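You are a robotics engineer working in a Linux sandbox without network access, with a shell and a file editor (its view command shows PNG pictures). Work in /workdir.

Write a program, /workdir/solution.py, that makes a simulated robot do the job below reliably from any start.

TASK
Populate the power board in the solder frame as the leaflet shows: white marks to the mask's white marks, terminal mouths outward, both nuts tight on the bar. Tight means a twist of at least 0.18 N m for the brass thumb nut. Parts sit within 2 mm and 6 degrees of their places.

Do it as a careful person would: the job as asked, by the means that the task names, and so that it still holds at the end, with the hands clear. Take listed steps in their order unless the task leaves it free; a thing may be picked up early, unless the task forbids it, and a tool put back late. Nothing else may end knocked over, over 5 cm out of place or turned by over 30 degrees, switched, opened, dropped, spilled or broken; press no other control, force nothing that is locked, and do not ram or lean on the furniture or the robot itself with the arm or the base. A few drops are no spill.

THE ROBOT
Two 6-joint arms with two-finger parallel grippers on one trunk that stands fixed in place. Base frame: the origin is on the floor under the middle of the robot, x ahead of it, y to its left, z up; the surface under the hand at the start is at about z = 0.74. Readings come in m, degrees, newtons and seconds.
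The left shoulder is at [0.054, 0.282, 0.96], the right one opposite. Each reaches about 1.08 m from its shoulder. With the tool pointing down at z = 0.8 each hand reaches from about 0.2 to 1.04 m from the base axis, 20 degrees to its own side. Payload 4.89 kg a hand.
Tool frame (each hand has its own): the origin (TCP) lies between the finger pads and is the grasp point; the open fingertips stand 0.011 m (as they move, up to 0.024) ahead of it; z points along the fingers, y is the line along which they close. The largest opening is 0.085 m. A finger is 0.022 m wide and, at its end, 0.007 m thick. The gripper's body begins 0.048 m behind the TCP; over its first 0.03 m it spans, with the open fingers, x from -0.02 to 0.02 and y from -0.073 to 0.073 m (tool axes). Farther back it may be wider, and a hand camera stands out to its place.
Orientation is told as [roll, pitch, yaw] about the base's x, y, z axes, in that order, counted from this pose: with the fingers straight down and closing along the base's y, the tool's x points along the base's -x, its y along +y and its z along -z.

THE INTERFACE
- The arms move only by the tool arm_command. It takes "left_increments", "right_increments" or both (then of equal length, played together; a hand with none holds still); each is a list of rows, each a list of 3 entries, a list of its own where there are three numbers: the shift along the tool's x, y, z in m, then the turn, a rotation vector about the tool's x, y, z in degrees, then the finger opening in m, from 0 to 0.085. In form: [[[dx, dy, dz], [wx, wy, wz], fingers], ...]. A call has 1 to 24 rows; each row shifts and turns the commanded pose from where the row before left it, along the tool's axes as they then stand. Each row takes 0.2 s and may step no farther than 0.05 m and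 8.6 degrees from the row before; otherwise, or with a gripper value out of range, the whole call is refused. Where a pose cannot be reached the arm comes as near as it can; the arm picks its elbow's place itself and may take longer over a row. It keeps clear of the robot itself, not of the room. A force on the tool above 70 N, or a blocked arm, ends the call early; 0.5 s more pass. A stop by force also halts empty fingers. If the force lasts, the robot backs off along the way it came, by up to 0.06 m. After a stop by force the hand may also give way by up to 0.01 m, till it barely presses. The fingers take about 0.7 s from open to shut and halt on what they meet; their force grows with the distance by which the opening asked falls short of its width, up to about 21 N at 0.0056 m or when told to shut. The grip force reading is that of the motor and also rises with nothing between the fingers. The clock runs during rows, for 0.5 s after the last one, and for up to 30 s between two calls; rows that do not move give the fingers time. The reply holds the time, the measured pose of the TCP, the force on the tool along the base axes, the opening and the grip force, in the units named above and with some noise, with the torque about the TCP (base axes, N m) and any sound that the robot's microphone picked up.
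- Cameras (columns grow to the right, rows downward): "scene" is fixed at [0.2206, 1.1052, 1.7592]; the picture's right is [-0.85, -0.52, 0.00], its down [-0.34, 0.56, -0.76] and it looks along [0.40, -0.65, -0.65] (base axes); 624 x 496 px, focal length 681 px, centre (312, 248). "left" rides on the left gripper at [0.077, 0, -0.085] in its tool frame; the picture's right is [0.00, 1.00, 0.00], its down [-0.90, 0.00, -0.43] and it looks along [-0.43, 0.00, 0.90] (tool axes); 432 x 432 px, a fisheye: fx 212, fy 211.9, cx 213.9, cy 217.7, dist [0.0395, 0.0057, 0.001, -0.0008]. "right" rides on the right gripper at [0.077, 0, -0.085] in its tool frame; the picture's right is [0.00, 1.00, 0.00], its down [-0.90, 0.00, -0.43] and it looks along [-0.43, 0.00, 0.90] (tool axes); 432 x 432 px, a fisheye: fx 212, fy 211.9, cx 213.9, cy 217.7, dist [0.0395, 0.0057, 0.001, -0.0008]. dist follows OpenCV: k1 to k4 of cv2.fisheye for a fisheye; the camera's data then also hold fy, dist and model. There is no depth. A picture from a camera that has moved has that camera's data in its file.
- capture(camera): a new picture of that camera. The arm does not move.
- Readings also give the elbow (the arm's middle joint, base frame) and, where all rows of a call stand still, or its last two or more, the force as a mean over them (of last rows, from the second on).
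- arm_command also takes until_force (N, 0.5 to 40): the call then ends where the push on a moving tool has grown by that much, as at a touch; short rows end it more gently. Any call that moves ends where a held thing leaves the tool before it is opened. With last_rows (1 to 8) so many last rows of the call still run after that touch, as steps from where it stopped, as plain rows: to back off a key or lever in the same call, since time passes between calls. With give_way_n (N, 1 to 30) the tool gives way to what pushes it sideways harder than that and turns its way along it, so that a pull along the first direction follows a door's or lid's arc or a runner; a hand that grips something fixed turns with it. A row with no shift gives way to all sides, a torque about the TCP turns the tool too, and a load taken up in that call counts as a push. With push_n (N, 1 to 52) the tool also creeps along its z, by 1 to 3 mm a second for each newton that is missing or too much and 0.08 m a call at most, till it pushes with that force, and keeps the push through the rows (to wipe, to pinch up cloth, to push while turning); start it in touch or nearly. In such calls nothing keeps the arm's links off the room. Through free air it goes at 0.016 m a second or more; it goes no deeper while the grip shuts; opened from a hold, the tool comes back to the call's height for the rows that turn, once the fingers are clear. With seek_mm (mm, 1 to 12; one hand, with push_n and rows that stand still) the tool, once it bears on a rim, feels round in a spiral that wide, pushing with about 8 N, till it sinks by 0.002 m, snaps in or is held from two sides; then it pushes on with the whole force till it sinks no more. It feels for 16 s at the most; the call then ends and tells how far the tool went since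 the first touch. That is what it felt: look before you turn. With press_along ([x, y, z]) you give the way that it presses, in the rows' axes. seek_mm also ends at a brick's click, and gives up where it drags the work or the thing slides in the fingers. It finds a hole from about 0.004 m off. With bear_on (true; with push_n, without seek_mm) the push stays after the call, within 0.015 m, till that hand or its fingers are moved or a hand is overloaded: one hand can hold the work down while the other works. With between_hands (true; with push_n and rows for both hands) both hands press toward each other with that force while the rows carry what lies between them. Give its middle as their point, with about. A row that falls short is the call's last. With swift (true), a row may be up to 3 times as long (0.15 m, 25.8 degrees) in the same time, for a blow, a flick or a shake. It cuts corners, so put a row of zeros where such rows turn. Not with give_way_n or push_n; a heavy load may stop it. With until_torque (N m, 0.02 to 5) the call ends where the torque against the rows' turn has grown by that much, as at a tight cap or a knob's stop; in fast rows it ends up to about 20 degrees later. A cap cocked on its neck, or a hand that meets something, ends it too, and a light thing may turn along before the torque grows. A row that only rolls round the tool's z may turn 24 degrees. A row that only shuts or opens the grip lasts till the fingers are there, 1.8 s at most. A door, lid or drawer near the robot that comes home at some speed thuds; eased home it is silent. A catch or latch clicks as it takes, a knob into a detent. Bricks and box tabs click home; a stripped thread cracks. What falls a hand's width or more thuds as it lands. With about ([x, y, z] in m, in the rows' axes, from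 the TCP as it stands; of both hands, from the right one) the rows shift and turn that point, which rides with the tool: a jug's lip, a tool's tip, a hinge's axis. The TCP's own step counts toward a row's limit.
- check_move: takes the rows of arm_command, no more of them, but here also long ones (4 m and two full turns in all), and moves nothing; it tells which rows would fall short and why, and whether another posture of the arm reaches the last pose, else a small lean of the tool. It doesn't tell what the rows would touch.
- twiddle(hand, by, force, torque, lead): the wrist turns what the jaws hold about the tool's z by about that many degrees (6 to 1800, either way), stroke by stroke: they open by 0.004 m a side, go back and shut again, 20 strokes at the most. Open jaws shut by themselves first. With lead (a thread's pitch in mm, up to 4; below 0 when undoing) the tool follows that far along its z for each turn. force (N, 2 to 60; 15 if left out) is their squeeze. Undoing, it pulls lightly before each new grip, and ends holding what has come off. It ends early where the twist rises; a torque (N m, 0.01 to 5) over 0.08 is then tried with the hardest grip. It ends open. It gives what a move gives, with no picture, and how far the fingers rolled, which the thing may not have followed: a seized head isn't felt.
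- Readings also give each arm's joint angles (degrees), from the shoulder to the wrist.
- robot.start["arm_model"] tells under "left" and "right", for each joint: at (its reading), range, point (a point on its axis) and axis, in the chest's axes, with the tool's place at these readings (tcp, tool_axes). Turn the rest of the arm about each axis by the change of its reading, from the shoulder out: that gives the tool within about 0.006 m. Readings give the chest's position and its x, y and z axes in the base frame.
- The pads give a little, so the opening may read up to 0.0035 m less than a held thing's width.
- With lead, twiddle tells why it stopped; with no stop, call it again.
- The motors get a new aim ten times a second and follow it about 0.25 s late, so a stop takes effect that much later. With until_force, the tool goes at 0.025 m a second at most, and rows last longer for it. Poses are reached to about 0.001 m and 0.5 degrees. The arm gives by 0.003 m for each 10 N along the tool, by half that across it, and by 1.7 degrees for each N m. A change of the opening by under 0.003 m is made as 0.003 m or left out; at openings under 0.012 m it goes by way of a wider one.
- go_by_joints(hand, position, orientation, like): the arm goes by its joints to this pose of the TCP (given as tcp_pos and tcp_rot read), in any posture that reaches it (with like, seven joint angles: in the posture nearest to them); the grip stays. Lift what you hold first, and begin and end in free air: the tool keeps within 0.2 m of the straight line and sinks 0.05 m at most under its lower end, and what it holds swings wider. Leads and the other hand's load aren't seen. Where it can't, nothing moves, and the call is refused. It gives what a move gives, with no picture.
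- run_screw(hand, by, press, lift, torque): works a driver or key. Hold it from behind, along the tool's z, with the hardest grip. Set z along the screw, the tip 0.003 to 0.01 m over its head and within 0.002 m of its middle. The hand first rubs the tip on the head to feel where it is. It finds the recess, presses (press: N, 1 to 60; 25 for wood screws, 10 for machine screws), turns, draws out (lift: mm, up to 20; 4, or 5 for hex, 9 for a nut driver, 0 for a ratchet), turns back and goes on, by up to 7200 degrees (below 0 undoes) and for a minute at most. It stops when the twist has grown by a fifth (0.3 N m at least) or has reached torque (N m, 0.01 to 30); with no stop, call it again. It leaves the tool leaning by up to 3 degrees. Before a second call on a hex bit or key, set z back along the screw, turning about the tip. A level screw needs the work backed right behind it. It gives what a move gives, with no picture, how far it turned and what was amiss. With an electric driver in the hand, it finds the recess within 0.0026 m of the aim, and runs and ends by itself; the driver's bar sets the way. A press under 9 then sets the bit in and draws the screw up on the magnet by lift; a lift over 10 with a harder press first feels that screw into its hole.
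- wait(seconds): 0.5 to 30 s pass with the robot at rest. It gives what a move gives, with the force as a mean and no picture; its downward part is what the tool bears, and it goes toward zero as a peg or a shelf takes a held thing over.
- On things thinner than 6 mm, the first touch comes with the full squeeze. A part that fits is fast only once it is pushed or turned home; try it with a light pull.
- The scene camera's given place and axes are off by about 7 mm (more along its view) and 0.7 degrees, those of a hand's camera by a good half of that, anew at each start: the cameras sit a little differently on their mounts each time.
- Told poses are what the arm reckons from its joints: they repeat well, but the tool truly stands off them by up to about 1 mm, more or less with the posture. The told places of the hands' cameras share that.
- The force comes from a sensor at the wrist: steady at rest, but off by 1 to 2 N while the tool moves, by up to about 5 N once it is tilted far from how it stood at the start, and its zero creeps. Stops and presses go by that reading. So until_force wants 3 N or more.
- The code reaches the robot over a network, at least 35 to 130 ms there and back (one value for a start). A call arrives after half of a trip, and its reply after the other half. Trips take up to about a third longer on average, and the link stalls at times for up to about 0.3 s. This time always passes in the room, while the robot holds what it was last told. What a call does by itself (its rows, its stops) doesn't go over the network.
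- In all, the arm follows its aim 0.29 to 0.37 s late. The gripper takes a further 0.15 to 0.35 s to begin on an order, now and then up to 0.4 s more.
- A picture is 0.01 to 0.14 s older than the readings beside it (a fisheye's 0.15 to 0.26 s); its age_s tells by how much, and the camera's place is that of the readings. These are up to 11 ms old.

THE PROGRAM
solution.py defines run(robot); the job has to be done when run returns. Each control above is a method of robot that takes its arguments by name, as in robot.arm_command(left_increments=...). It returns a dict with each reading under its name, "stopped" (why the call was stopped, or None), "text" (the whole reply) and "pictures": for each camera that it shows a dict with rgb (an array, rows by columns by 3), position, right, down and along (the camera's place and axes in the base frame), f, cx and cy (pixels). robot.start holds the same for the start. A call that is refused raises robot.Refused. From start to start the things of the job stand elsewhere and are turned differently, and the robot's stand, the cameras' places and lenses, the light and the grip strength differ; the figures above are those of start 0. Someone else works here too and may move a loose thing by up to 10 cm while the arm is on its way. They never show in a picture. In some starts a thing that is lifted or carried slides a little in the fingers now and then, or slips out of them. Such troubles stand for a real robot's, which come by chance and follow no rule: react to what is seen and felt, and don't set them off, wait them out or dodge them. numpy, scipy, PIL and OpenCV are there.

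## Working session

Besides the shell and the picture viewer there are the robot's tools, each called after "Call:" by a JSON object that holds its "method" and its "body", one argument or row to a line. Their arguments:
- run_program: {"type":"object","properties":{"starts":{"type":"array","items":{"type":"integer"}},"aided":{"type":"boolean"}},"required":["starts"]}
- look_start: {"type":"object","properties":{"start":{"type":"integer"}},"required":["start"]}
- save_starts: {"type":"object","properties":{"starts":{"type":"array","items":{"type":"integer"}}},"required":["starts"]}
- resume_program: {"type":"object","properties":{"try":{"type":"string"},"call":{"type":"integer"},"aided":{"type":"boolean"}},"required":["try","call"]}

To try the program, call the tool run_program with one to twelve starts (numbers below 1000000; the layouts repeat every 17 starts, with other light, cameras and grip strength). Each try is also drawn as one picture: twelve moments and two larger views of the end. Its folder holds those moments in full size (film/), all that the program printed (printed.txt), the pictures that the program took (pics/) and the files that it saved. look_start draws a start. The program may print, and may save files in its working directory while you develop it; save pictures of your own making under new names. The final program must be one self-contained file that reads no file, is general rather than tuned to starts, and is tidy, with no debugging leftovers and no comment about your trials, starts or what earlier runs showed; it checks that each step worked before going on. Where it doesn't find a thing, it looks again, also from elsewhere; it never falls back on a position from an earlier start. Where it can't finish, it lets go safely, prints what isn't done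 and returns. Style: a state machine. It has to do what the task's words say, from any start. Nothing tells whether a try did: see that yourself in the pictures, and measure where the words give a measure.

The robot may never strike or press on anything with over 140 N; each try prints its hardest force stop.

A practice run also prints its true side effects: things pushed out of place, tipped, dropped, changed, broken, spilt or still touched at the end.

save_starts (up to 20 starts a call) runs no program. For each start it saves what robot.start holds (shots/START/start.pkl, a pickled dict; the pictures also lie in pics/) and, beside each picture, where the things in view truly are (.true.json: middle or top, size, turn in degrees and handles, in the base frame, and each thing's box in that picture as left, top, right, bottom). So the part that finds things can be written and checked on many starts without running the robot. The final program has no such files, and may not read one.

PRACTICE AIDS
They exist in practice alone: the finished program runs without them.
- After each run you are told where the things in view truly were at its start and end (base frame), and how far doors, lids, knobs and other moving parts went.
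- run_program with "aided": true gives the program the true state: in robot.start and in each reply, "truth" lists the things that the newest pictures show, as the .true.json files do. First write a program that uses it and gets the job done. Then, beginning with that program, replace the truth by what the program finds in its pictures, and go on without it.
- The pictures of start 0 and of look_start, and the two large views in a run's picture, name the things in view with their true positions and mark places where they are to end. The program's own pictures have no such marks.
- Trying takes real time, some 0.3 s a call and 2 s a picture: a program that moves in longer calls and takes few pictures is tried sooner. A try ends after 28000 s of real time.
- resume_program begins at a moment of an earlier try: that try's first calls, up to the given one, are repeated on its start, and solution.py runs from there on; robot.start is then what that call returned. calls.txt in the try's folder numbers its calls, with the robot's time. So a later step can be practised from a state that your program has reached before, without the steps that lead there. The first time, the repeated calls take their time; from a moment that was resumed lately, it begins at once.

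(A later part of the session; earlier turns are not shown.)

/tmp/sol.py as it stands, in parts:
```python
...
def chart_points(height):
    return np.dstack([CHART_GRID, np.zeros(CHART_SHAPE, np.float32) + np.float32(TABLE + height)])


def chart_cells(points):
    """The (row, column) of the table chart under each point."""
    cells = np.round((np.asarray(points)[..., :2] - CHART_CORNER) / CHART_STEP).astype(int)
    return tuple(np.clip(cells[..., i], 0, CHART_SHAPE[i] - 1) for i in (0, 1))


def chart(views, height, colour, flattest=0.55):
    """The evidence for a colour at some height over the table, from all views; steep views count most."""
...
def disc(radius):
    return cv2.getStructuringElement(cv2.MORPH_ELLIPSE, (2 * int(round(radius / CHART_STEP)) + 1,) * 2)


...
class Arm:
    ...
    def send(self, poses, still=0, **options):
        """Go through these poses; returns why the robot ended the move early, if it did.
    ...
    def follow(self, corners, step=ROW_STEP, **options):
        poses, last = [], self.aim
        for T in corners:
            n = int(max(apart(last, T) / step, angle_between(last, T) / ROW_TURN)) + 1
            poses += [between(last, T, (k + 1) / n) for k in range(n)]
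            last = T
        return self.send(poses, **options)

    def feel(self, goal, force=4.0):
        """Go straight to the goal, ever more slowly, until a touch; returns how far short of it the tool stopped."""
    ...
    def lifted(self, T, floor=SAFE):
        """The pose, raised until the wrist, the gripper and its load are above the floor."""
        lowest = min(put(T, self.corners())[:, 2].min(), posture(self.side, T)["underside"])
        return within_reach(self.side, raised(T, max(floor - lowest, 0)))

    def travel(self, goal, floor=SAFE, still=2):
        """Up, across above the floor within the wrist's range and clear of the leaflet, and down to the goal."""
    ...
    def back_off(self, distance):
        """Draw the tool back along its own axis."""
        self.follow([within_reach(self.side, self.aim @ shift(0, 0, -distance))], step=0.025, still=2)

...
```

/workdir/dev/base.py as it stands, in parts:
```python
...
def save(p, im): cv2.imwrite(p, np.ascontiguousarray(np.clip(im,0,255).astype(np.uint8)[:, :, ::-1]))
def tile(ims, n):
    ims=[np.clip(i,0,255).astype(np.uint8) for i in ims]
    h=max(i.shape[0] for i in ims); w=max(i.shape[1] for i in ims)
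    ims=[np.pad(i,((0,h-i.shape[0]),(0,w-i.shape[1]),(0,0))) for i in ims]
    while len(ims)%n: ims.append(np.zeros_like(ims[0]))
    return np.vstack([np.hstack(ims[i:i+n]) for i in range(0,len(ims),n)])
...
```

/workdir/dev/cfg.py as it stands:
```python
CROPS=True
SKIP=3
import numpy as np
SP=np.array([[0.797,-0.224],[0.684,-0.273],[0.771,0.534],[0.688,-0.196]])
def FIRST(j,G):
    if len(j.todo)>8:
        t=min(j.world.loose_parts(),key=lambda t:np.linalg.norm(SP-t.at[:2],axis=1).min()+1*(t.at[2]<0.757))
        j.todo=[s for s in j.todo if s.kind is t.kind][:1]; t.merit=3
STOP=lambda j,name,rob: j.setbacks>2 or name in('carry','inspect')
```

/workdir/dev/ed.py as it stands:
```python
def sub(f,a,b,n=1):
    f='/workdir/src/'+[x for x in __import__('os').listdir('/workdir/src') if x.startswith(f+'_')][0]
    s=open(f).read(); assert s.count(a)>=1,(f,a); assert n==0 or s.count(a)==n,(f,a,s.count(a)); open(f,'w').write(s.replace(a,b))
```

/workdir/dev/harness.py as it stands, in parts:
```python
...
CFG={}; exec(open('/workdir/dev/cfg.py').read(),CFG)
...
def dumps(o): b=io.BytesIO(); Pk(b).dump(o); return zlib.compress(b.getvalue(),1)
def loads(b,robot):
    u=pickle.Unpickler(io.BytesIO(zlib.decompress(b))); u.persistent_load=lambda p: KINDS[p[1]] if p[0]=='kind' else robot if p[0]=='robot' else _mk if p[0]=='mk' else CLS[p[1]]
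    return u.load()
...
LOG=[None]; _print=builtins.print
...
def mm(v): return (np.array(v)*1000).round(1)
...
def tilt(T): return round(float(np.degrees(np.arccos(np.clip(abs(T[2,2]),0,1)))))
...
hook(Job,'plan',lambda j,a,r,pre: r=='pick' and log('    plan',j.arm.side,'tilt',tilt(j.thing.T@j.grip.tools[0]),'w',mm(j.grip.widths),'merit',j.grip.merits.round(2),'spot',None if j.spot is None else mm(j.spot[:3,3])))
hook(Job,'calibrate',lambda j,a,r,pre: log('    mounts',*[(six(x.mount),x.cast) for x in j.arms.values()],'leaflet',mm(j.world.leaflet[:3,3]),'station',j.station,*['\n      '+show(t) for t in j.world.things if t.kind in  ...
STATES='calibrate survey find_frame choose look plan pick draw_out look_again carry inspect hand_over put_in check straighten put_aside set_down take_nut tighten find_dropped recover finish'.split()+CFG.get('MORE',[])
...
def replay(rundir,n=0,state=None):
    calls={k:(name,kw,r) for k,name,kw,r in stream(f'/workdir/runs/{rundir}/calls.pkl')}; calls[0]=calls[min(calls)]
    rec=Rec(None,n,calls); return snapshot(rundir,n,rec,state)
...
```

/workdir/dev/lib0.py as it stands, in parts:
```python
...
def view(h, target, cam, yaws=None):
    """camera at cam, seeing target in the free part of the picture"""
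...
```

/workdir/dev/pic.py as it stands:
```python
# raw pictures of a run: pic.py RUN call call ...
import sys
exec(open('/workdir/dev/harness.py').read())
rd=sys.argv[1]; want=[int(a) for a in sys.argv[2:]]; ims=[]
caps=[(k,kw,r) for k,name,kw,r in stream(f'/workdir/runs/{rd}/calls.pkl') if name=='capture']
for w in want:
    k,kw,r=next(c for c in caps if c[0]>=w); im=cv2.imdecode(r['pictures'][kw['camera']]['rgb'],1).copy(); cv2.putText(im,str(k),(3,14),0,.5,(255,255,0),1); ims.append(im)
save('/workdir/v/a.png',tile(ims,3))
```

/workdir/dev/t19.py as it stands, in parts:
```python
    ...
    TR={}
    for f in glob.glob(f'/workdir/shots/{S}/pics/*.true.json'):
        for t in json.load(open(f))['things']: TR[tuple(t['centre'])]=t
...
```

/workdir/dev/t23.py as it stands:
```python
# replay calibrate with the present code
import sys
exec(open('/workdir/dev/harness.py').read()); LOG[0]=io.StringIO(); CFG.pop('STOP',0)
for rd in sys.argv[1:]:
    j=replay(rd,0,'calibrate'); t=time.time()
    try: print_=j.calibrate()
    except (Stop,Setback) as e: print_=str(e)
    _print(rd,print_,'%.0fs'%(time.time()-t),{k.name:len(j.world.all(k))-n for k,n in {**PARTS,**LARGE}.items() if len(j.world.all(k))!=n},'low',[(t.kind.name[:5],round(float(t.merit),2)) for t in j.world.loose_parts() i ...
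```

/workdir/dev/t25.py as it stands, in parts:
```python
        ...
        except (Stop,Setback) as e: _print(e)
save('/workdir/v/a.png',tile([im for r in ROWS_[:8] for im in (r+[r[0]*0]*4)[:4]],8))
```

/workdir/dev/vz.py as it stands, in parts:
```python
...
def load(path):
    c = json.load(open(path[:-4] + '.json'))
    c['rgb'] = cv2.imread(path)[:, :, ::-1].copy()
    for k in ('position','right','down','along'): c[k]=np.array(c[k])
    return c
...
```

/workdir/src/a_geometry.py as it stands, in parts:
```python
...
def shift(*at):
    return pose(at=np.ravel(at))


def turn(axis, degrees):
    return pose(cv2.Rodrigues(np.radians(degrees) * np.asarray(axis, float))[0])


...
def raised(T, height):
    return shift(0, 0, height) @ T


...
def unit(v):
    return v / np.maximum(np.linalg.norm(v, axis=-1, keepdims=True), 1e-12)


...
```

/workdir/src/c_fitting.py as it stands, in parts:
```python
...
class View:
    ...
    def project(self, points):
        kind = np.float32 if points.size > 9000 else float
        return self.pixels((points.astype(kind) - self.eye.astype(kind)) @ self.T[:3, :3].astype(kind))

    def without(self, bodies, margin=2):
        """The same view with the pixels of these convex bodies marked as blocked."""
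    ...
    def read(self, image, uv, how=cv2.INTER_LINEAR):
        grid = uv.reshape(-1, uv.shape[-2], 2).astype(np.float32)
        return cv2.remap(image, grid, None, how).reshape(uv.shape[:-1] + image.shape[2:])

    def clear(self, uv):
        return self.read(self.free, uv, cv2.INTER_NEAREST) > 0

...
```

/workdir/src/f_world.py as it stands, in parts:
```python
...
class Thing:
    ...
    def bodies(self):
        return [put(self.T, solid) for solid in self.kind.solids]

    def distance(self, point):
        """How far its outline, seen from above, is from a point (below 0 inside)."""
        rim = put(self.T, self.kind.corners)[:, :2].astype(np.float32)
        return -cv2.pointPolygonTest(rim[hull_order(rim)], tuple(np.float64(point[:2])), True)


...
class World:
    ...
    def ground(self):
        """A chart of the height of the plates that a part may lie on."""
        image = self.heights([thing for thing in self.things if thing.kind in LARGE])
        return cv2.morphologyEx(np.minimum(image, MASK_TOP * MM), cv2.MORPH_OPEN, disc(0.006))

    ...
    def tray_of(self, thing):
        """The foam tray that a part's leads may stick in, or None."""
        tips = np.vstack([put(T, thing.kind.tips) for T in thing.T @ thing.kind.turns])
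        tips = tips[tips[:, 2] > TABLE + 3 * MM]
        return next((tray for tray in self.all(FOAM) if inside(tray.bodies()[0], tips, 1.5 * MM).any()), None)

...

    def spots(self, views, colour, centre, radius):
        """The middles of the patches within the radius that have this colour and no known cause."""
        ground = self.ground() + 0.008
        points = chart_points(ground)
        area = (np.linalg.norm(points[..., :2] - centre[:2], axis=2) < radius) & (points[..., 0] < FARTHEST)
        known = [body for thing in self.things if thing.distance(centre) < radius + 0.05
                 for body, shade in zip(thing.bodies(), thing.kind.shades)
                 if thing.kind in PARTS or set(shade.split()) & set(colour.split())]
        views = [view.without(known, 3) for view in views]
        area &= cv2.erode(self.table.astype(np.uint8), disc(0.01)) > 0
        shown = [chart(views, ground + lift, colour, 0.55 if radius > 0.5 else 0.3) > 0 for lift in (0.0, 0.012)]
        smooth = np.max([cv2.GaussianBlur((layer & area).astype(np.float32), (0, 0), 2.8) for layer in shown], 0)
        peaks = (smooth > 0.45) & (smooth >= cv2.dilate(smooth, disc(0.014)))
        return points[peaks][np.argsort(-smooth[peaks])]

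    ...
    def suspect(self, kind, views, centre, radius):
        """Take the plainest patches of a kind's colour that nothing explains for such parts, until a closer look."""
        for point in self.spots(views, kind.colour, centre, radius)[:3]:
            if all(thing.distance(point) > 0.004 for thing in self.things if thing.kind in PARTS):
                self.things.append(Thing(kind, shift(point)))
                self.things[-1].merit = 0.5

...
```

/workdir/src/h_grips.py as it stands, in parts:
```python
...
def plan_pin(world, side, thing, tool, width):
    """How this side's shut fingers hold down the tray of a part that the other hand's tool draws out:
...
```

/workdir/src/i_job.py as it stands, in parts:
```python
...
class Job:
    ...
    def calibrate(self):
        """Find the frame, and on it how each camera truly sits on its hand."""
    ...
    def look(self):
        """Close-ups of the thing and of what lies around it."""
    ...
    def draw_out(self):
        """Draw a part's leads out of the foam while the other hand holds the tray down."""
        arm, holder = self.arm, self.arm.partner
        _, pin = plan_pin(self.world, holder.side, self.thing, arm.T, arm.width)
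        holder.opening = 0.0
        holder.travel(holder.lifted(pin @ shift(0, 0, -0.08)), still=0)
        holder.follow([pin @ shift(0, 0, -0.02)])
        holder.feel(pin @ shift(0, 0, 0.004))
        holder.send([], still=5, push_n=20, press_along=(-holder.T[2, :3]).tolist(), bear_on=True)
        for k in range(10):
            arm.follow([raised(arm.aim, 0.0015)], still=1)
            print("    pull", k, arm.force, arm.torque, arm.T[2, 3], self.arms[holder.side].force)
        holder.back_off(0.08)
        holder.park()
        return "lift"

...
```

```bash
cd /workdir; cat > /tmp/t.py <<'P'
exec(open('/workdir/dev/harness.py').read()); LOG[0]=io.StringIO()
j,V=loads(pickle.load(open('/tmp/jv7.pkl','rb')),None); w=j.world
ims=[]
for p,col in ((np.array([.684,-.273,.766]),'purple'),(np.array([.684,-.273,.766]),'black'),(np.array([.633,.175,.756]),'black')):
    c=chart_cells(p); g=w.ground()
    for lift in (0.008,0.014,0.020,0.028):
        ch=chart(V,g+lift,col); im=ch[c[0]-20:c[0]+20,c[1]-20:c[1]+20]
        sm=cv2.GaussianBlur((im>0).astype(np.float32),(0,0),2.8).max()
        im=cv2.resize(np.dstack([(im+1)*127]*3),None,fx=4,fy=4,interpolation=0).astype(np.uint8).copy(); cv2.putText(im,'%.2f'%sm,(3,14),0,.5,(255,255,0),1); ims.append(im)
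    _print([(np.round(unit(v.eye-p)[2],2),round(np.linalg.norm(v.eye-p),2)) for v in V if v.clear(v.project(p[None]))[0] and unit(v.eye-p)[2]>.5])
save('/workdir/v/a.png',tile(ims,4))
P
python3 /tmp/t.py
```

```text
[(np.float64(0.98), np.float64(0.23)), (np.float64(0.74), np.float64(0.3)), (np.float64(0.68), np.float64(0.33))]
[(np.float64(0.98), np.float64(0.23)), (np.float64(0.74), np.float64(0.3)), (np.float64(0.68), np.float64(0.33))]
[(np.float64(0.72), np.float64(0.33)), (np.float64(1.0), np.float64(0.24)), (np.float64(0.75), np.float64(0.31))]
```

View /workdir/v/a.png

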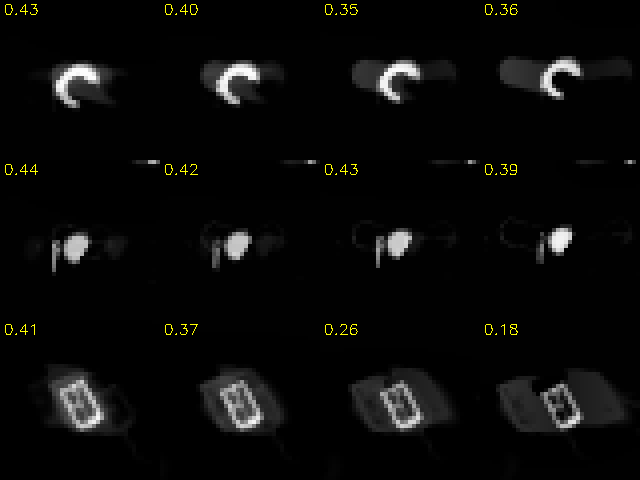

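```bash
cd /workdir; python3 - <<'P'
exec(open('/workdir/dev/ed.py').read())
sub('f','''        views = [view.without(known, 3) for view in views]
        area &= cv2.erode(self.table.astype(np.uint8), disc(0.01)) > 0
        shown = [chart(views, ground + lift, colour, 0.55 if radius > 0.5 else 0.3) > 0 for lift in (0.0, 0.012)]
        smooth = np.max([cv2.GaussianBlur((layer & area).astype(np.float32), (0, 0), 2.8) for layer in shown], 0)
        peaks = (smooth > 0.45)''','''        evidence = chart([view.without(known, 3) for view in views], ground, colour, 0.55 if radius > 0.5 else 0.3)
        area &= cv2.erode(self.table.astype(np.uint8), disc(0.01)) > 0
        patches = cv2.morphologyEx(((evidence > 0) & area).astype(np.float32), cv2.MORPH_CLOSE, disc(0.002))
        smooth = cv2.GaussianBlur(patches, (0, 0), 2.8)
        peaks = (smooth > 0.39)''')
P
(python3 dev/t23.py 024_start7 024_start16 > /tmp/a1.txt 2>&1 &) ; python3 dev/t23.py 024_start4 024_start11; sleep 8; cat /tmp/a1.txt
```

```text
024_start4 choose 91s {} low [] identify calls 35
024_start11 choose 145s {} low [('purpl', 1.13), ('large', 1.13)] identify calls 57
```

```bash
cd /workdir; cat /tmp/a1.txt; cat > /tmp/t.py <<'P'
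exec(open('/workdir/dev/harness.py').read()); LOG[0]=io.StringIO(); CFG.pop('STOP',0)
import os
for rd in ('024_start11','024_start4','024_start16','024_start7'):
    f=f'/tmp/jv_{rd}.pkl'
    if not os.path.exists(f):
        j=replay(rd,0,'calibrate'); V=[]
        World.find_parts=lambda w,views,*a: V.extend(views)
        j.calibrate(); pickle.dump(dumps((j,V)),open(f,'wb'))
    j,V=loads(pickle.load(open(f,'rb')),None); w=j.world
    S=int(rd.split('start')[1]); TR=np.array([t['centre'][:2] for f in glob.glob(f'/workdir/shots/{S}/pics/*.true.json') for t in json.load(open(f))['things'] if max(t['size'])<.05])
    ground=w.ground()+.008; pts=chart_points(ground); area=(pts[...,0]<FARTHEST)&(cv2.erode(w.table.astype(np.uint8), disc(0.01)) > 0)
    for colour in dict.fromkeys(kind.colour for kind in (FILM, PURPLE, TRANSFORMER, NUT, CHOKE, BIG, TERMINAL)):
        known=[body for thing in w.things for body,shade in zip(thing.bodies(),thing.kind.shades) if set(shade.split())&set(colour.split())]
        ev=chart([v.without(known,3) for v in V],ground,colour,.55); b=((ev>0)&area).astype(np.float32)
        s0=cv2.GaussianBlur(b,(0,0),2.8); s1=cv2.GaussianBlur(cv2.morphologyEx(b,cv2.MORPH_CLOSE,disc(.002)),(0,0),2.8)
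        pk=(s1>.36)&(s1>=cv2.dilate(s1,disc(.014))); out=[];seen=[]
        for c in np.argwhere(pk):
            p=pts[tuple(c)][:2]
            if any(np.linalg.norm(p-q)<.012 for q in seen): continue
            seen.append(p); true=np.linalg.norm(TR-p,axis=1).min()<.02
            if not true or s0[tuple(c)]<.55: out.append('%s%.2f/%.2f@%d,%d'%('T' if true else '',s0[tuple(c)],s1[tuple(c)],p[0]*1000,p[1]*1000))
        if out: _print(rd[4:],colour,*out)
P
python3 /tmp/t.py | cut -c1-700
```

```text
start11 brass 0.95/0.95@632,-18 0.84/0.84@632,242 0.59/0.71@974,176
start11 black coil 0.42/0.43@604,782 0.97/0.97@632,-18 0.97/0.97@632,248 0.41/0.41@644,-490 0.41/0.41@656,-490 0.41/0.41@670,-490 0.41/0.41@678,784 0.41/0.41@684,-490 0.41/0.41@698,-490 0.41/0.41@710,784 0.41/0.41@712,-490 0.41/0.41@722,784 0.41/0.41@726,-490 0.41/0.41@734,784 0.41/0.41@740,-490 0.41/0.41@748,784 0.41/0.41@754,-490 0.41/0.41@762,784 0.41/0.41@768,-490 0.41/0.41@782,-490 0.41/0.41@794,-490 0.42/0.42@804,784 0.41/0.41@808,-490 0.41/0.41@822,-490 0.41/0.41@836,-490 0.41/0.41@846,782 0.41/0.41@860,782 0.41/0.41@874,782 0.41/0.41@888,782 0.41/0.41@894,-490 0.41/0.41@902,782 0.41/0.41@916,782 0.41/0.41@930,782 0.53/0.53@938,552 0.41/0.41@942,-490 0.41/0.41@944,782 0.41/0.41@954,-4
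start11 black 0.51/0.51@938,552
start11 grey 0.58/0.71@866,476
start4 blue 0.94/0.99@1066,276
start4 brass 0.95/0.95@698,26 0.95/0.95@708,186 0.41/0.41@816,144 0.41/0.41@816,156
start4 black coil 0.41/0.41@658,784 0.98/0.98@698,28 0.97/0.97@708,184 0.41/0.41@724,782 0.41/0.41@736,782 0.41/0.41@748,782 0.41/0.41@762,782 0.41/0.41@776,782 T0.53/0.65@788,-222 0.41/0.41@852,784 0.41/0.41@864,784 0.41/0.41@878,784 0.27/0.40@932,-162 0.27/0.40@946,-158 0.35/0.46@946,-116 0.41/0.41@960,782 0.46/0.46@970,482 0.41/0.41@972,782 0.41/0.41@984,782 0.27/0.37@988,-36 0.48/0.56@998,558 0.70/0.70@1002,400 0.38/0.39@1006,-140 0.37/0.38@1030,-90 0.52/0.52@1042,782 0.34/0.36@1044,-110
start4 black T0.53/0.65@788,-222 T0.39/0.39@858,-186 0.46/0.46@970,482
start4 grey T0.49/0.58@682,-164 T0.50/0.53@702,288 T0.41/0.41@1021,-8
start16 brass 0.92/0.95@626,-132 0.95/0.95@640,146 0.51/0.51@760,-14
start16 black coil 0.41/0.41@596,-592 0.41/0.41@596,-580 0.41/0.41@596,-566 0.41/0.41@596,-552 0.41/0.41@596,-538 0.41/0.41@596,-524 0.41/0.41@596,-510 0.41/0.41@596,-496 0.41/0.41@596,-444 0.41/0.41@596,-430 0.41/0.41@596,-416 0.41/0.41@596,-402 0.41/0.41@596,-390 0.41/0.41@596,-376 0.41/0.41@596,-362 0.41/0.41@596,-348 0.41/0.41@596,-244 0.41/0.41@596,-232 0.41/0.41@596,-218 0.41/0.41@596,-204 0.41/0.41@596,-190 0.41/0.41@596,-132 0.41/0.41@596,-82 0.41/0.41@596,-70 0.41/0.41@596,-58 0.41/0.41@596,-44 0.41/0.41@596,-30 0.41/0.41@596,-18 0.41/0.41@596,-4 0.41/0.41@596,8 0.41/0.41@596,22 0.41/0.41@596,34 0.41/0.41@596,48 0.41/0.41@596,62 0.41/0.41@596,74 0.41/0.41@596,86 0.41/0.41@596,126 0.
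start16 black 0.53/0.53@1008,332
start16 grey T0.52/0.52@834,474
start7 purple T0.43/0.45@682,-278
start7 brass 0.93/0.93@616,44 0.95/0.95@670,110 0.48/0.48@792,62 0.44/0.44@794,36
start7 black coil 0.41/0.41@596,-534 0.41/0.41@596,-520 0.41/0.41@596,-505 0.41/0.41@596,-492 0.41/0.41@596,-480 0.41/0.41@596,-466 0.41/0.41@596,-452 0.41/0.41@596,-438 0.41/0.41@596,-424 0.41/0.41@596,-410 0.41/0.41@596,-396 0.41/0.41@596,-382 0.41/0.41@596,-368 0.41/0.41@596,-354 0.41/0.41@596,-340 0.41/0.41@596,-326 0.41/0.41@596,-240 0.41/0.41@596,-194 0.41/0.41@596,-182 0.41/0.41@596,-168 0.41/0.41@596,-154 0.41/0.41@596,-140 0.40/0.40@596,-52 0.40/0.40@598,-584 0.97/0.98@616,44 0.41/0.41@630,-588 T0.41/0.49@632,174 0.41/0.41@640,686 0.41/0.41@642,-588 0.41/0.41@652,686 0.41/0.41@656,-588 0.41/0.41@666,686 0.41/0.41@670,-588 T0.48/0.53@670,18 0.97/0.97@670,110 0.41/0.41@680,686 0.41/0.
start7 black T0.41/0.49@632,174 T0.48/0.53@670,18 T0.44/0.46@688,-278 0.41/0.41@922,430
start7 grey T0.42/0.46@688,-274 1.00/1.00@874,448 0.42/0.42@920,430
```

```bash
cd /workdir; python3 - <<'P'
exec(open('/workdir/dev/ed.py').read())
sub('f','peaks = (smooth > 0.39)','peaks = (smooth > faintest)')
sub('f','def spots(self, views, colour, centre, radius):','def spots(self, views, colour, centre, radius, faintest=0.43):')
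sub('f','self.spots(views, kind.colour, centre, radius)[:3]','self.spots(views, kind.colour, centre, radius, 0.3)[:3]')
sub('i','''        for k in range(10):
            arm.follow([raised(arm.aim, 0.0015)], still=1)
            print("    pull", k, arm.force, arm.torque, arm.T[2, 3], self.arms[holder.side].force)
        holder.back_off(0.08)
''','''        EXPERIMENT(self)
        holder.back_off(0.08)
        holder.aim = holder.T
''')
P
cat >> dev/cfg.py <<'P'
STOP=lambda j,name,rob: j.setbacks>2 or name in('carry','inspect','draw_out')
P
cat /tmp/reg1.txt | wc -l
```

```text
66
```

Call:
{"method": "run_program", "body": {
  "starts": [7,16],
  "aided": true
}}

```text
start 7: the program ran to its end; ended at 180 s after 75 calls; force stops 0; side effects: pb small capacitor is still touched; picture: runs/025_start7/film.png
truly, at the start (base frame, m): solder frame middle [0.872, 0.061, 0.769], turned -86.0 degrees; blue transformer middle [0.608, 0.38, 0.756], turned 166.0 degrees; large black capacitor middle [0.632, 0.254, 0.752], turned 17.0 degrees; large black capacitor middle [0.639, -0.089, 0.753], turned 13.0 degrees; upright copper choke middle [0.627, -0.237, 0.748], turned 130.0 degrees; red film capacitor middle [0.598, -0.282, 0.746], turned 136.0 degrees; red film capacitor middle [0.649, 0.215, 0.746], turned 24.0 degrees; purple capacitor middle [0.684, -0.273, 0.763], turned -120.0 degrees; purple capacitor middle [0.731, 0.514, 0.749], turned -43.0 degrees; black relay middle [0.633, 0.175, 0.753], turned 28.0 degrees; black relay middle [0.674, 0.024, 0.753], turned -137.0 degrees; grey terminal block middle [0.941, 0.274, 0.747], turned -178.0 degrees; grey terminal block middle [0.709, -0.404, 0.747], turned 36.0 degrees;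 bare power board middle [0.925, 0.434, 0.757], turned 128.0 degrees; brown placement mask middle [0.929, -0.362, 0.757], turned -164.0 degrees; blue hold-down bar middle [0.738, 0.084, 0.747], turned -97.0 degrees
truly, at the end (base frame, m): solder frame middle [0.872, 0.061, 0.769], turned -86.0 degrees; blue transformer middle [0.608, 0.38, 0.756], turned 166.0 degrees; large black capacitor middle [0.632, 0.254, 0.752], turned 17.0 degrees; large black capacitor middle [0.639, -0.089, 0.753], turned 13.0 degrees; upright copper choke middle [0.627, -0.237, 0.748], turned 130.0 degrees; red film capacitor middle [0.598, -0.282, 0.746], turned 136.0 degrees; red film capacitor middle [0.649, 0.215, 0.746], turned 24.0 degrees; purple capacitor middle [0.684, -0.273, 0.763], turned -120.0 degrees; purple capacitor middle [0.731, 0.514, 0.749], turned -43.0 degrees; black relay middle [0.633, 0.175, 0.753], turned 28.0 degrees; black relay middle [0.674, 0.024, 0.753], turned -137.0 degrees; grey terminal block middle [0.941, 0.274, 0.747], turned -178.0 degrees; grey terminal block middle [0.709, -0.404, 0.747], turned 36.0 degrees; bare power board middle [0.925, 0.434, 0.757], turned 128.0 degrees; brown placement mask middle [0.929, -0.362, 0.757], turned -164.0 degrees; blue hold-down bar middle [0.738, 0.084, 0.747], turned -97.0 degrees
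left ['purple capacitor'] setbacks 0 {} real 232 cpu 116

start 16: the program ran to its end; ended at 166 s after 66 calls; force stops 0; side effects: pb choke is still touched; picture: runs/025_start16/film.png
truly, at the start (base frame, m): solder frame middle [0.84, -0.027, 0.769], turned -93.0 degrees; blue transformer middle [0.823, 0.463, 0.756], turned -160.0 degrees; large black capacitor middle [0.813, 0.335, 0.752], turned -90.0 degrees; large black capacitor middle [0.747, -0.423, 0.753], turned 20.0 degrees; upright copper choke middle [0.688, -0.196, 0.765], turned -69.0 degrees; red film capacitor middle [0.669, -0.422, 0.746], turned 97.0 degrees; red film capacitor middle [0.731, 0.411, 0.746], turned -19.0 degrees; purple capacitor middle [0.973, -0.191, 0.749], turned 88.0 degrees; purple capacitor middle [0.71, 0.16, 0.749], turned -19.0 degrees; black relay middle [0.756, 0.5, 0.753], turned -47.0 degrees; black relay middle [0.617, -0.295, 0.753], turned 137.0 degrees; grey terminal block middle [0.633, -0.041, 0.747], turned 79.0 degrees; grey terminal block middle [0.778, -0.461, 0.747], turned 43.0 degrees; bare power board middle [1.012, 0.329, 0.757], turned 6.0 degrees; brown placement mask middle [0.94, -0.361, 0.757], turned 169.0 degrees; blue hold-down bar middle [0.69, -0.029, 0.747], turned 91.0 degrees
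truly, at the end (base frame, m): solder frame middle [0.84, -0.027, 0.769], turned -93.0 degrees; blue transformer middle [0.823, 0.463, 0.756], turned -160.0 degrees; large black capacitor middle [0.813, 0.335, 0.752], turned -90.0 degrees; large black capacitor middle [0.747, -0.423, 0.753], turned 20.0 degrees; upright copper choke middle [0.688, -0.196, 0.765], turned -68.0 degrees; red film capacitor middle [0.669, -0.422, 0.746], turned 97.0 degrees; red film capacitor middle [0.731, 0.411, 0.746], turned -19.0 degrees; purple capacitor middle [0.973, -0.191, 0.749], turned 88.0 degrees; black relay middle [0.756, 0.5, 0.753], turned -47.0 degrees; black relay middle [0.617, -0.295, 0.753], turned 137.0 degrees; grey terminal block middle [0.633, -0.041, 0.747], turned 79.0 degrees; grey terminal block middle [0.778, -0.461, 0.747], turned 43.0 degrees; bare power board middle [1.012, 0.329, 0.757], turned 6.0 degrees; brown placement mask middle [0.94, -0.361, 0.757], turned 169.0 degrees; blue hold-down bar middle [0.69, -0.029, 0.747], turned 91.0 degrees; brass thumb nut middle [0.626, -0.131, 0.748], turned -123.0 degrees
left ['choke'] setbacks 0 {} real 250 cpu 145
```

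```bash
cd /workdir; grep -n "DRAW_OUT\|STOP" runs/025_start7/log.txt runs/025_start16/log.txt; tail -5 runs/025_start7/log.txt | cut -c1-150; tail -5 runs/025_start16/log.txt| cut -c1-150; cat > dev/exp.py <<'P'
def pry(j,G):
    globals().update({k:v for k,v in G.items() if not k.startswith('__')})
    arm,t=j.arm,j.thing; tray=j.world.tray_of(t); say=G['_print']
    y=unit(arm.T[:3,1]*[1,1,0]); s=np.sign((tray.at-t.at)@y); start=arm.aim
    def reach(u): return max(d for d in np.arange(0,.2,.002) if d==0 or tray.distance(t.at+u*d)<0)
    say('extent',reach(s*y),reach(-s*y),'tilt',tilt(arm.T),'F0',arm.force,arm.torque)
    for way,angles in ((s,(4,8,12,16,20,24,28,14,0)),):
        u=way*y; pivot=shift(np.r_[t.at[:2],TABLE+.011]+u*arm.width/2); ax=np.cross(Z,u)
        for a in angles:
            arm.follow([pivot@turn(ax,a)@inv(pivot)@start],still=2)
            say(a,'F',arm.force,'Mpry %.2f'%((arm.torque+np.cross(arm.T[:3,3]-pivot[:3,3],arm.force))@ax),'gap',mm(arm.gap))
            if a==28: arm.look()
    for h in (2,5,9,15):
        arm.follow([raised(start,h*MM)],still=3); say('lift',h,arm.force,arm.torque)
    arm.look()
    j.state='done'
P
cat > dev/cfg.py <<'P'
CROPS=True
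exec(open('/workdir/dev/exp.py').read())
RESUME=('025_start7',75,'draw_out')
TWEAK=pry
P
```

```text
runs/025_start7/log.txt:48:STOP stop rule
runs/025_start16/log.txt:51:STOP stop rule
#70 t165 PICK purple capacitor
    confirm True [ 0.2 -0.2 -0.1]
    feel short 0.0
    shut True gap 17.5 width 18.0 F [-0.6 -0.6 -0.4]
STOP stop rule
#61 t157 PICK choke
    confirm True [ 0.1 -1.  -0.1]
    feel short 0.1
    shut True gap 9.2 width 10.0 F [ 0.1 -0.5  0.2]
STOP stop rule
```

Call:
{"method": "resume_program", "body": {
  "try": "025_start7",
  "call": 75
}}

```text
start 7: the program ran to its end; ended at 199 s after 15 calls; force stops 0; side effects: pb small capacitor is still touched; picture: runs/026_start7/film.png
truly, at the start (base frame, m): solder frame middle [0.872, 0.061, 0.769], turned -86.0 degrees; blue transformer middle [0.608, 0.38, 0.756], turned 166.0 degrees; large black capacitor middle [0.632, 0.254, 0.752], turned 17.0 degrees; large black capacitor middle [0.639, -0.089, 0.753], turned 13.0 degrees; upright copper choke middle [0.627, -0.237, 0.748], turned 130.0 degrees; red film capacitor middle [0.598, -0.282, 0.746], turned 136.0 degrees; red film capacitor middle [0.649, 0.215, 0.746], turned 24.0 degrees; purple capacitor middle [0.684, -0.273, 0.763], turned -120.0 degrees; purple capacitor middle [0.731, 0.514, 0.749], turned -43.0 degrees; black relay middle [0.633, 0.175, 0.753], turned 28.0 degrees; black relay middle [0.674, 0.024, 0.753], turned -137.0 degrees; grey terminal block middle [0.941, 0.274, 0.747], turned -178.0 degrees; grey terminal block middle [0.709, -0.404, 0.747], turned 36.0 degrees; bare power board middle [0.925, 0.434, 0.757], turned 128.0 degrees; brown placement mask middle [0.929, -0.362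, 0.757], turned -164.0 degrees; blue hold-down bar middle [0.738, 0.084, 0.747], turned -97.0 degrees
truly, at the end (base frame, m): solder frame middle [0.872, 0.061, 0.769], turned -86.0 degrees; blue transformer middle [0.608, 0.38, 0.756], turned 166.0 degrees; large black capacitor middle [0.632, 0.254, 0.752], turned 17.0 degrees; large black capacitor middle [0.639, -0.089, 0.753], turned 13.0 degrees; upright copper choke middle [0.627, -0.237, 0.748], turned 130.0 degrees; red film capacitor middle [0.598, -0.282, 0.746], turned 136.0 degrees; red film capacitor middle [0.649, 0.215, 0.746], turned 24.0 degrees; purple capacitor middle [0.684, -0.274, 0.78], turned -119.0 degrees; purple capacitor middle [0.731, 0.514, 0.749], turned -43.0 degrees; black relay middle [0.633, 0.175, 0.753], turned 28.0 degrees; black relay middle [0.674, 0.024, 0.753], turned -137.0 degrees; grey terminal block middle [0.941, 0.274, 0.747], turned -178.0 degrees; grey terminal block middle [0.709, -0.404, 0.747], turned 36.0 degrees; bare power board middle [0.925, 0.434, 0.757], turned 128.0 degrees; brown placement mask middle [0.929, -0.362, 0.757], turned -164.0 degrees; blue hold-down bar middle [0.738, 0.084, 0.747], turned -97.0 degrees
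extent 0.098 0.022 tilt 13 F0 [-0.6 -0.6 -0.4] [ 0.07 -0.07 -0.01]
4 F [-1.2  0.2  0.5] Mpry -0.37 gap 17.5
8 F [-0.3 -0.3  1.7] Mpry -0.46 gap 18.4
12 F [-0.9 -0.4  2.2] Mpry -0.61 gap 19.6
16 F [-1.9  0.1  1.8] Mpry -0.53 gap 20.8
20 F [-3.3  0.9  5.1] Mpry -0.86 gap 21.1
24 F [-1.8  1.4  4.2] Mpry -0.79 gap 22.3
28 F [-2.7  0.7  4.5] Mpry -0.80 gap 22.8
14 F [-1.5  0.7  1.6] Mpry -0.56 gap 19.9
0 F [-1.5  0.1  1.1] Mpry -0.02 gap 18.0
lift 2 [-1.   0.  -2.2] [0.03 0.   0.  ]
lift 5 [-1.   0.2 -1.7] [ 0.01  0.   -0.01]
lift 9 [-1.2  0.  -1.7] [ 0.03 -0.06 -0.05]
lift 15 [-0.7 -0.1 -2. ] [ 0.02  0.01 -0.03]
left ['purple capacitor'] setbacks 0 {} real 18 cpu 0
```

```bash
cd /workdir; python3 dev/pic.py 026_start7 76 85; cat >> dev/exp.py <<'P'
def pull(j,G):
    globals().update({k:v for k,v in G.items() if not k.startswith('__')})
    arm,t=j.arm,j.thing; tray=j.world.tray_of(t); say=G['_print']; holder=arm.partner
    val,pin=plan_pin(j.world,holder.side,t,arm.T,arm.width); say('pin',val,mm(put(pin,[0,0,.024])),'part',mm(t.at),'tray',mm(tray.at),'F0',arm.force)
    holder.opening=0.0
    holder.travel(holder.lifted(pin@shift(0,0,-0.08)),still=0)
    holder.follow([pin@shift(0,0,-0.03)]); holder.feel(pin@shift(0,0,0.004))
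    holder.send([],still=5,push_n=48,press_along=(-holder.T[2,:3]).tolist(),bear_on=True); say('holder',holder.force)
    start=arm.aim; z0=arm.T[2,3]
    for k in range(1,11):
        arm.send([raised(start,k*.002)],still=1); say(k,'F',arm.force,'z %.1f'%((arm.T[2,3]-z0)*1000),mm(arm.gap))
    arm.look()
    j.state='done'
P
sed -i 's/TWEAK=pry/TWEAK=pull/' dev/cfg.py
```

```text
(no output)
```

Call:
{"method": "resume_program", "body": {
  "try": "025_start7",
  "call": 75
}}

```text
start 7: the program crashed; ended at 202 s after 14 calls; force stops 0; side effects: pb tray is still touched; picture: runs/027_start7/film.png
truly, at the start (base frame, m): solder frame middle [0.872, 0.061, 0.769], turned -86.0 degrees; blue transformer middle [0.608, 0.38, 0.756], turned 166.0 degrees; large black capacitor middle [0.632, 0.254, 0.752], turned 17.0 degrees; large black capacitor middle [0.639, -0.089, 0.753], turned 13.0 degrees; upright copper choke middle [0.627, -0.237, 0.748], turned 130.0 degrees; red film capacitor middle [0.598, -0.282, 0.746], turned 136.0 degrees; red film capacitor middle [0.649, 0.215, 0.746], turned 24.0 degrees; purple capacitor middle [0.684, -0.273, 0.763], turned -120.0 degrees; purple capacitor middle [0.731, 0.514, 0.749], turned -43.0 degrees; black relay middle [0.633, 0.175, 0.753], turned 28.0 degrees; black relay middle [0.674, 0.024, 0.753], turned -137.0 degrees; grey terminal block middle [0.941, 0.274, 0.747], turned -178.0 degrees; grey terminal block middle [0.709, -0.404, 0.747], turned 36.0 degrees; bare power board middle [0.925, 0.434, 0.757], turned 128.0 degrees; brown placement mask middle [0.929, -0.362, 0.757], turned -164.0 degrees; blue hold-down bar middle [0.738, 0.084, 0.747], turned -97.0 degrees
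truly, at the end (base frame, m): solder frame middle [0.872, 0.061, 0.769], turned -86.0 degrees; blue transformer middle [0.608, 0.38, 0.756], turned 166.0 degrees; large black capacitor middle [0.632, 0.254, 0.752], turned 17.0 degrees; large black capacitor middle [0.639, -0.089, 0.753], turned 13.0 degrees; upright copper choke middle [0.627, -0.237, 0.748], turned 130.0 degrees; red film capacitor middle [0.598, -0.282, 0.746], turned 136.0 degrees; red film capacitor middle [0.649, 0.215, 0.746], turned 24.0 degrees; purple capacitor middle [0.684, -0.274, 0.765], turned -120.0 degrees; purple capacitor middle [0.731, 0.514, 0.749], turned -43.0 degrees; black relay middle [0.633, 0.175, 0.753], turned 28.0 degrees; black relay middle [0.674, 0.024, 0.753], turned -137.0 degrees; grey terminal block middle [0.941, 0.274, 0.747], turned -178.0 degrees; grey terminal block middle [0.709, -0.404, 0.747], turned 36.0 degrees; bare power board middle [0.925, 0.434, 0.757], turned 128.0 degrees; brown placement mask middle [0.929, -0.362, 0.757], turned -164.0 degrees; blue hold-down bar middle [0.738, 0.084, 0.747], turned -97.0 degrees
pin 1.8628268031816029 [ 710.8 -222.6  752.7] part [ 684.  -273.6  766.1] tray [ 722.  -229.1  741.4] F0 [-0.6 -0.6 -0.4]
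holder [-13.1   7.2  47.1]
1 F [ 4.8 -1.3 -4.4] z -0.1 17.5
2 F [  7.3  -2.2 -13.7] z 0.1 17.5
3 F [  6.8  -0.4 -17.8] z 5.8 17.5
4 F [  4.7  -0.3 -17.6] z 7.9 17.5
5 F [  4.1   0.6 -15.9] z 10.2 18.0
6 F [  3.8  -0.5 -16.7] z 11.5 17.5
7 F [  2.5  -0.7 -19.1] z 12.8 17.5
8 F [  2.    1.  -17.3] z 16.0 17.5
9 F [  2.1  -0.6 -14.9] z 18.8 17.5
Traceback (most recent call last):
  File "<string>", line 119, in run
  File "<string>", line 27, in pull
  File "/workdir/src/g_arm.py", line 103, in send
    raise Dropped(f"the {self.held.kind.name} slipped out")
<run_path>.Dropped: the purple capacitor slipped out
```

View /workdir/v/a.png

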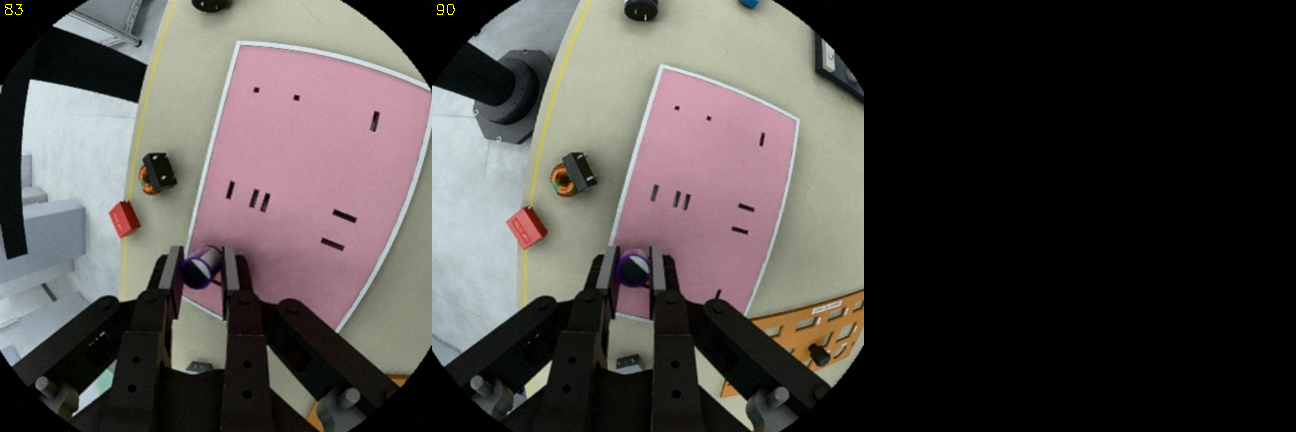

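```bash
cd /workdir; python3 - <<'P'
s=open('/workdir/dev/exp.py').read()
i=s.index("    for k in range(1,11):")
s=s[:i]+'''    f0=arm.force[2]; lift=0.003
    try:
      for k in range(16):
        arm.send([raised(start,lift)],still=12); F=f0-arm.force[2]; say('%d t%.0f'%(k,arm.robot.clock),'F',arm.force,'z %.1f'%((arm.T[2,3]-z0)*1000),'lift %.1f'%(lift*1000),mm(arm.gap))
        if F<3 and lift>.006: break
        lift+=np.clip((13-F)*.00025,-.001,.002)
    except Dropped: say('dropped')
    arm.look()
    j.state='done'
'''
open('/workdir/dev/exp.py','w').write(s)
P
```

```text
(no output)
```

Call:
{"method": "resume_program", "body": {
  "try": "025_start7",
  "call": 75
}}

```text
start 7: the program ran to its end; ended at 225 s after 15 calls; force stops 0; side effects: pb tray is still touched; pb small capacitor is still touched; picture: runs/028_start7/film.png
truly, at the start (base frame, m): solder frame middle [0.872, 0.061, 0.769], turned -86.0 degrees; blue transformer middle [0.608, 0.38, 0.756], turned 166.0 degrees; large black capacitor middle [0.632, 0.254, 0.752], turned 17.0 degrees; large black capacitor middle [0.639, -0.089, 0.753], turned 13.0 degrees; upright copper choke middle [0.627, -0.237, 0.748], turned 130.0 degrees; red film capacitor middle [0.598, -0.282, 0.746], turned 136.0 degrees; red film capacitor middle [0.649, 0.215, 0.746], turned 24.0 degrees; purple capacitor middle [0.684, -0.273, 0.763], turned -120.0 degrees; purple capacitor middle [0.731, 0.514, 0.749], turned -43.0 degrees; black relay middle [0.633, 0.175, 0.753], turned 28.0 degrees; black relay middle [0.674, 0.024, 0.753], turned -137.0 degrees; grey terminal block middle [0.941, 0.274, 0.747], turned -178.0 degrees; grey terminal block middle [0.709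, -0.404, 0.747], turned 36.0 degrees; bare power board middle [0.925, 0.434, 0.757], turned 128.0 degrees; brown placement mask middle [0.929, -0.362, 0.757], turned -164.0 degrees; blue hold-down bar middle [0.738, 0.084, 0.747], turned -97.0 degrees
truly, at the end (base frame, m): solder frame middle [0.872, 0.061, 0.769], turned -86.0 degrees; blue transformer middle [0.608, 0.38, 0.756], turned 166.0 degrees; large black capacitor middle [0.632, 0.254, 0.752], turned 17.0 degrees; large black capacitor middle [0.639, -0.089, 0.753], turned 13.0 degrees; upright copper choke middle [0.627, -0.237, 0.748], turned 130.0 degrees; red film capacitor middle [0.598, -0.282, 0.746], turned 136.0 degrees; red film capacitor middle [0.649, 0.215, 0.746], turned 24.0 degrees; purple capacitor middle [0.684, -0.274, 0.77], turned -120.0 degrees; purple capacitor middle [0.731, 0.514, 0.749], turned -43.0 degrees; black relay middle [0.633, 0.175, 0.753], turned 28.0 degrees; black relay middle [0.674, 0.024, 0.753], turned -137.0 degrees; grey terminal block middle [0.941, 0.274, 0.747], turned -178.0 degrees; grey terminal block middle [0.709, -0.404, 0.747], turned 36.0 degrees; bare power board middle [0.925, 0.434, 0.757], turned 128.0 degrees; brown placement mask middle [0.929, -0.362, 0.757], turned -164.0 degrees; blue hold-down bar middle [0.738, 0.084, 0.747], turned -97.0 degrees
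pin 1.8628268031816029 [ 710.8 -222.6  752.7] part [ 684.  -273.6  766.1] tray [ 722.  -229.1  741.4] F0 [-0.6 -0.6 -0.4]
holder [-13.    7.6  47.4]
0 t194 F [ 5.  -1.5 -7. ] z 0.1 lift 3.0 17.5
1 t197 F [  6.9  -2.1 -15. ] z 0.8 lift 4.6 17.5
2 t200 F [  4.   -1.5 -16.2] z 5.2 lift 4.2 17.5
3 t204 F [  1.4  -1.1 -11.9] z 5.6 lift 3.5 17.5
4 t207 F [-1.1  1.6 -9.7] z 5.8 lift 3.9 17.5
5 t210 F [-1.6  2.4 -5.4] z 5.9 lift 4.8 17.5
6 t214 F [-1.   3.1 -7.5] z 6.1 lift 6.8 17.5
7 t217 F [  2.4   2.3 -12.7] z 6.5 lift 8.3 17.5
8 t221 F [  3.4   1.8 -15.5] z 7.2 lift 8.5 17.5
9 t225 F [-1.1 -0.1 -0.5] z 11.2 lift 7.9 17.5
left ['purple capacitor'] setbacks 0 {} real 43 cpu 1
```

```bash
cd /workdir; python3 - <<'P'
s=open('/workdir/dev/exp.py').read()
i=s.index("    f0=arm.force[2]; lift=0.003")
s=s[:i]+'''    F=0
    try:
      for k in range(14):
        up=raised(arm.aim,np.clip((10-F)*.0003,-.001,.002)); pivot=shift(*t.at[:2],TABLE+.011); ax=unit(arm.T[:3,0]*[1,1,0])
        arm.send([pivot@turn(ax,a)@inv(pivot)@up for a in (0,3,6,3,0,-3,-6,-3,0)],still=3); F=f0-arm.force[2]
        say('%d t%.0f'%(k,arm.robot.clock),'F',arm.force,'z %.1f'%((arm.T[2,3]-z0)*1000),mm(arm.gap))
        if F<2.5 and arm.T[2,3]-z0>.007: break
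    except Dropped: say('dropped')
    arm.look()
    j.state='done'
'''
s=s.replace("    holder.opening=0.0\n","    holder.opening=0.0; f0=arm.force[2]\n")
open('/workdir/dev/exp.py','w').write(s)
P
```

```text
(no output)
```

Call:
{"method": "resume_program", "body": {
  "try": "025_start7",
  "call": 75
}}

```text
start 7: the program ran to its end; ended at 233 s after 18 calls; force stops 0; side effects: pb tray is still touched; pb small capacitor is still touched; picture: runs/029_start7/film.png
truly, at the start (base frame, m): solder frame middle [0.872, 0.061, 0.769], turned -86.0 degrees; blue transformer middle [0.608, 0.38, 0.756], turned 166.0 degrees; large black capacitor middle [0.632, 0.254, 0.752], turned 17.0 degrees; large black capacitor middle [0.639, -0.089, 0.753], turned 13.0 degrees; upright copper choke middle [0.627, -0.237, 0.748], turned 130.0 degrees; red film capacitor middle [0.598, -0.282, 0.746], turned 136.0 degrees; red film capacitor middle [0.649, 0.215, 0.746], turned 24.0 degrees; purple capacitor middle [0.684, -0.273, 0.763], turned -120.0 degrees; purple capacitor middle [0.731, 0.514, 0.749], turned -43.0 degrees; black relay middle [0.633, 0.175, 0.753], turned 28.0 degrees; black relay middle [0.674, 0.024, 0.753], turned -137.0 degrees; grey terminal block middle [0.941, 0.274, 0.747], turned -178.0 degrees; grey terminal block middle [0.709, -0.404, 0.747], turned 36.0 degrees; bare power board middle [0.925, 0.434, 0.757], turned 128.0 degrees; brown placement mask middle [0.929, -0.362, 0.757], turned -164.0 degrees; blue hold-down bar middle [0.738, 0.084, 0.747], turned -97.0 degrees
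truly, at the end (base frame, m): solder frame middle [0.872, 0.061, 0.769], turned -86.0 degrees; blue transformer middle [0.608, 0.38, 0.756], turned 166.0 degrees; large black capacitor middle [0.632, 0.254, 0.752], turned 17.0 degrees; large black capacitor middle [0.639, -0.089, 0.753], turned 13.0 degrees; upright copper choke middle [0.627, -0.237, 0.748], turned 130.0 degrees; red film capacitor middle [0.598, -0.282, 0.746], turned 136.0 degrees; red film capacitor middle [0.649, 0.215, 0.746], turned 24.0 degrees; purple capacitor middle [0.684, -0.273, 0.768], turned -120.0 degrees; purple capacitor middle [0.731, 0.514, 0.749], turned -43.0 degrees; black relay middle [0.633, 0.175, 0.753], turned 28.0 degrees; black relay middle [0.674, 0.024, 0.753], turned -137.0 degrees; grey terminal block middle [0.941, 0.274, 0.747], turned -178.0 degrees; grey terminal block middle [0.709, -0.404, 0.747], turned 36.0 degrees; bare power board middle [0.925, 0.434, 0.757], turned 128.0 degrees; brown placement mask middle [0.929, -0.362, 0.757], turned -164.0 degrees; blue hold-down bar middle [0.738, 0.084, 0.747], turned -97.0 degrees
pin 1.8628268031816029 [ 710.8 -222.6  752.7] part [ 684.  -273.6  766.1] tray [ 722.  -229.1  741.4] F0 [-0.6 -0.6 -0.4]
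holder [-9.5  6.  46.5]
0 t197 F [ 4.7  0.1 -2.3] z 1.0 17.5
1 t200 F [ 4.9 -1.  -9.1] z 2.4 17.5
2 t203 F [ 3.4  0.  -6.3] z 3.8 17.5
3 t207 F [ 2.4 -0.2 -6.4] z 4.8 17.5
4 t210 F [ 3.1 -0.9 -7.2] z 6.1 17.5
5 t213 F [ 2.4 -1.4 -4.6] z 7.4 17.5
6 t216 F [ 3.2 -2.  -7.5] z 8.9 17.5
7 t219 F [ 2.7 -1.3 -5.1] z 10.2 17.5
8 t222 F [ 1.5 -1.5 -6.1] z 11.6 17.5
9 t226 F [ 2.4 -1.2 -5.2] z 12.8 17.5
10 t229 F [ 0.5  0.6 -4.7] z 14.1 17.5
11 t233 F [-1.  -0.1 -0.7] z 15.6 17.5
left ['purple capacitor'] setbacks 0 {} real 51 cpu 2
```

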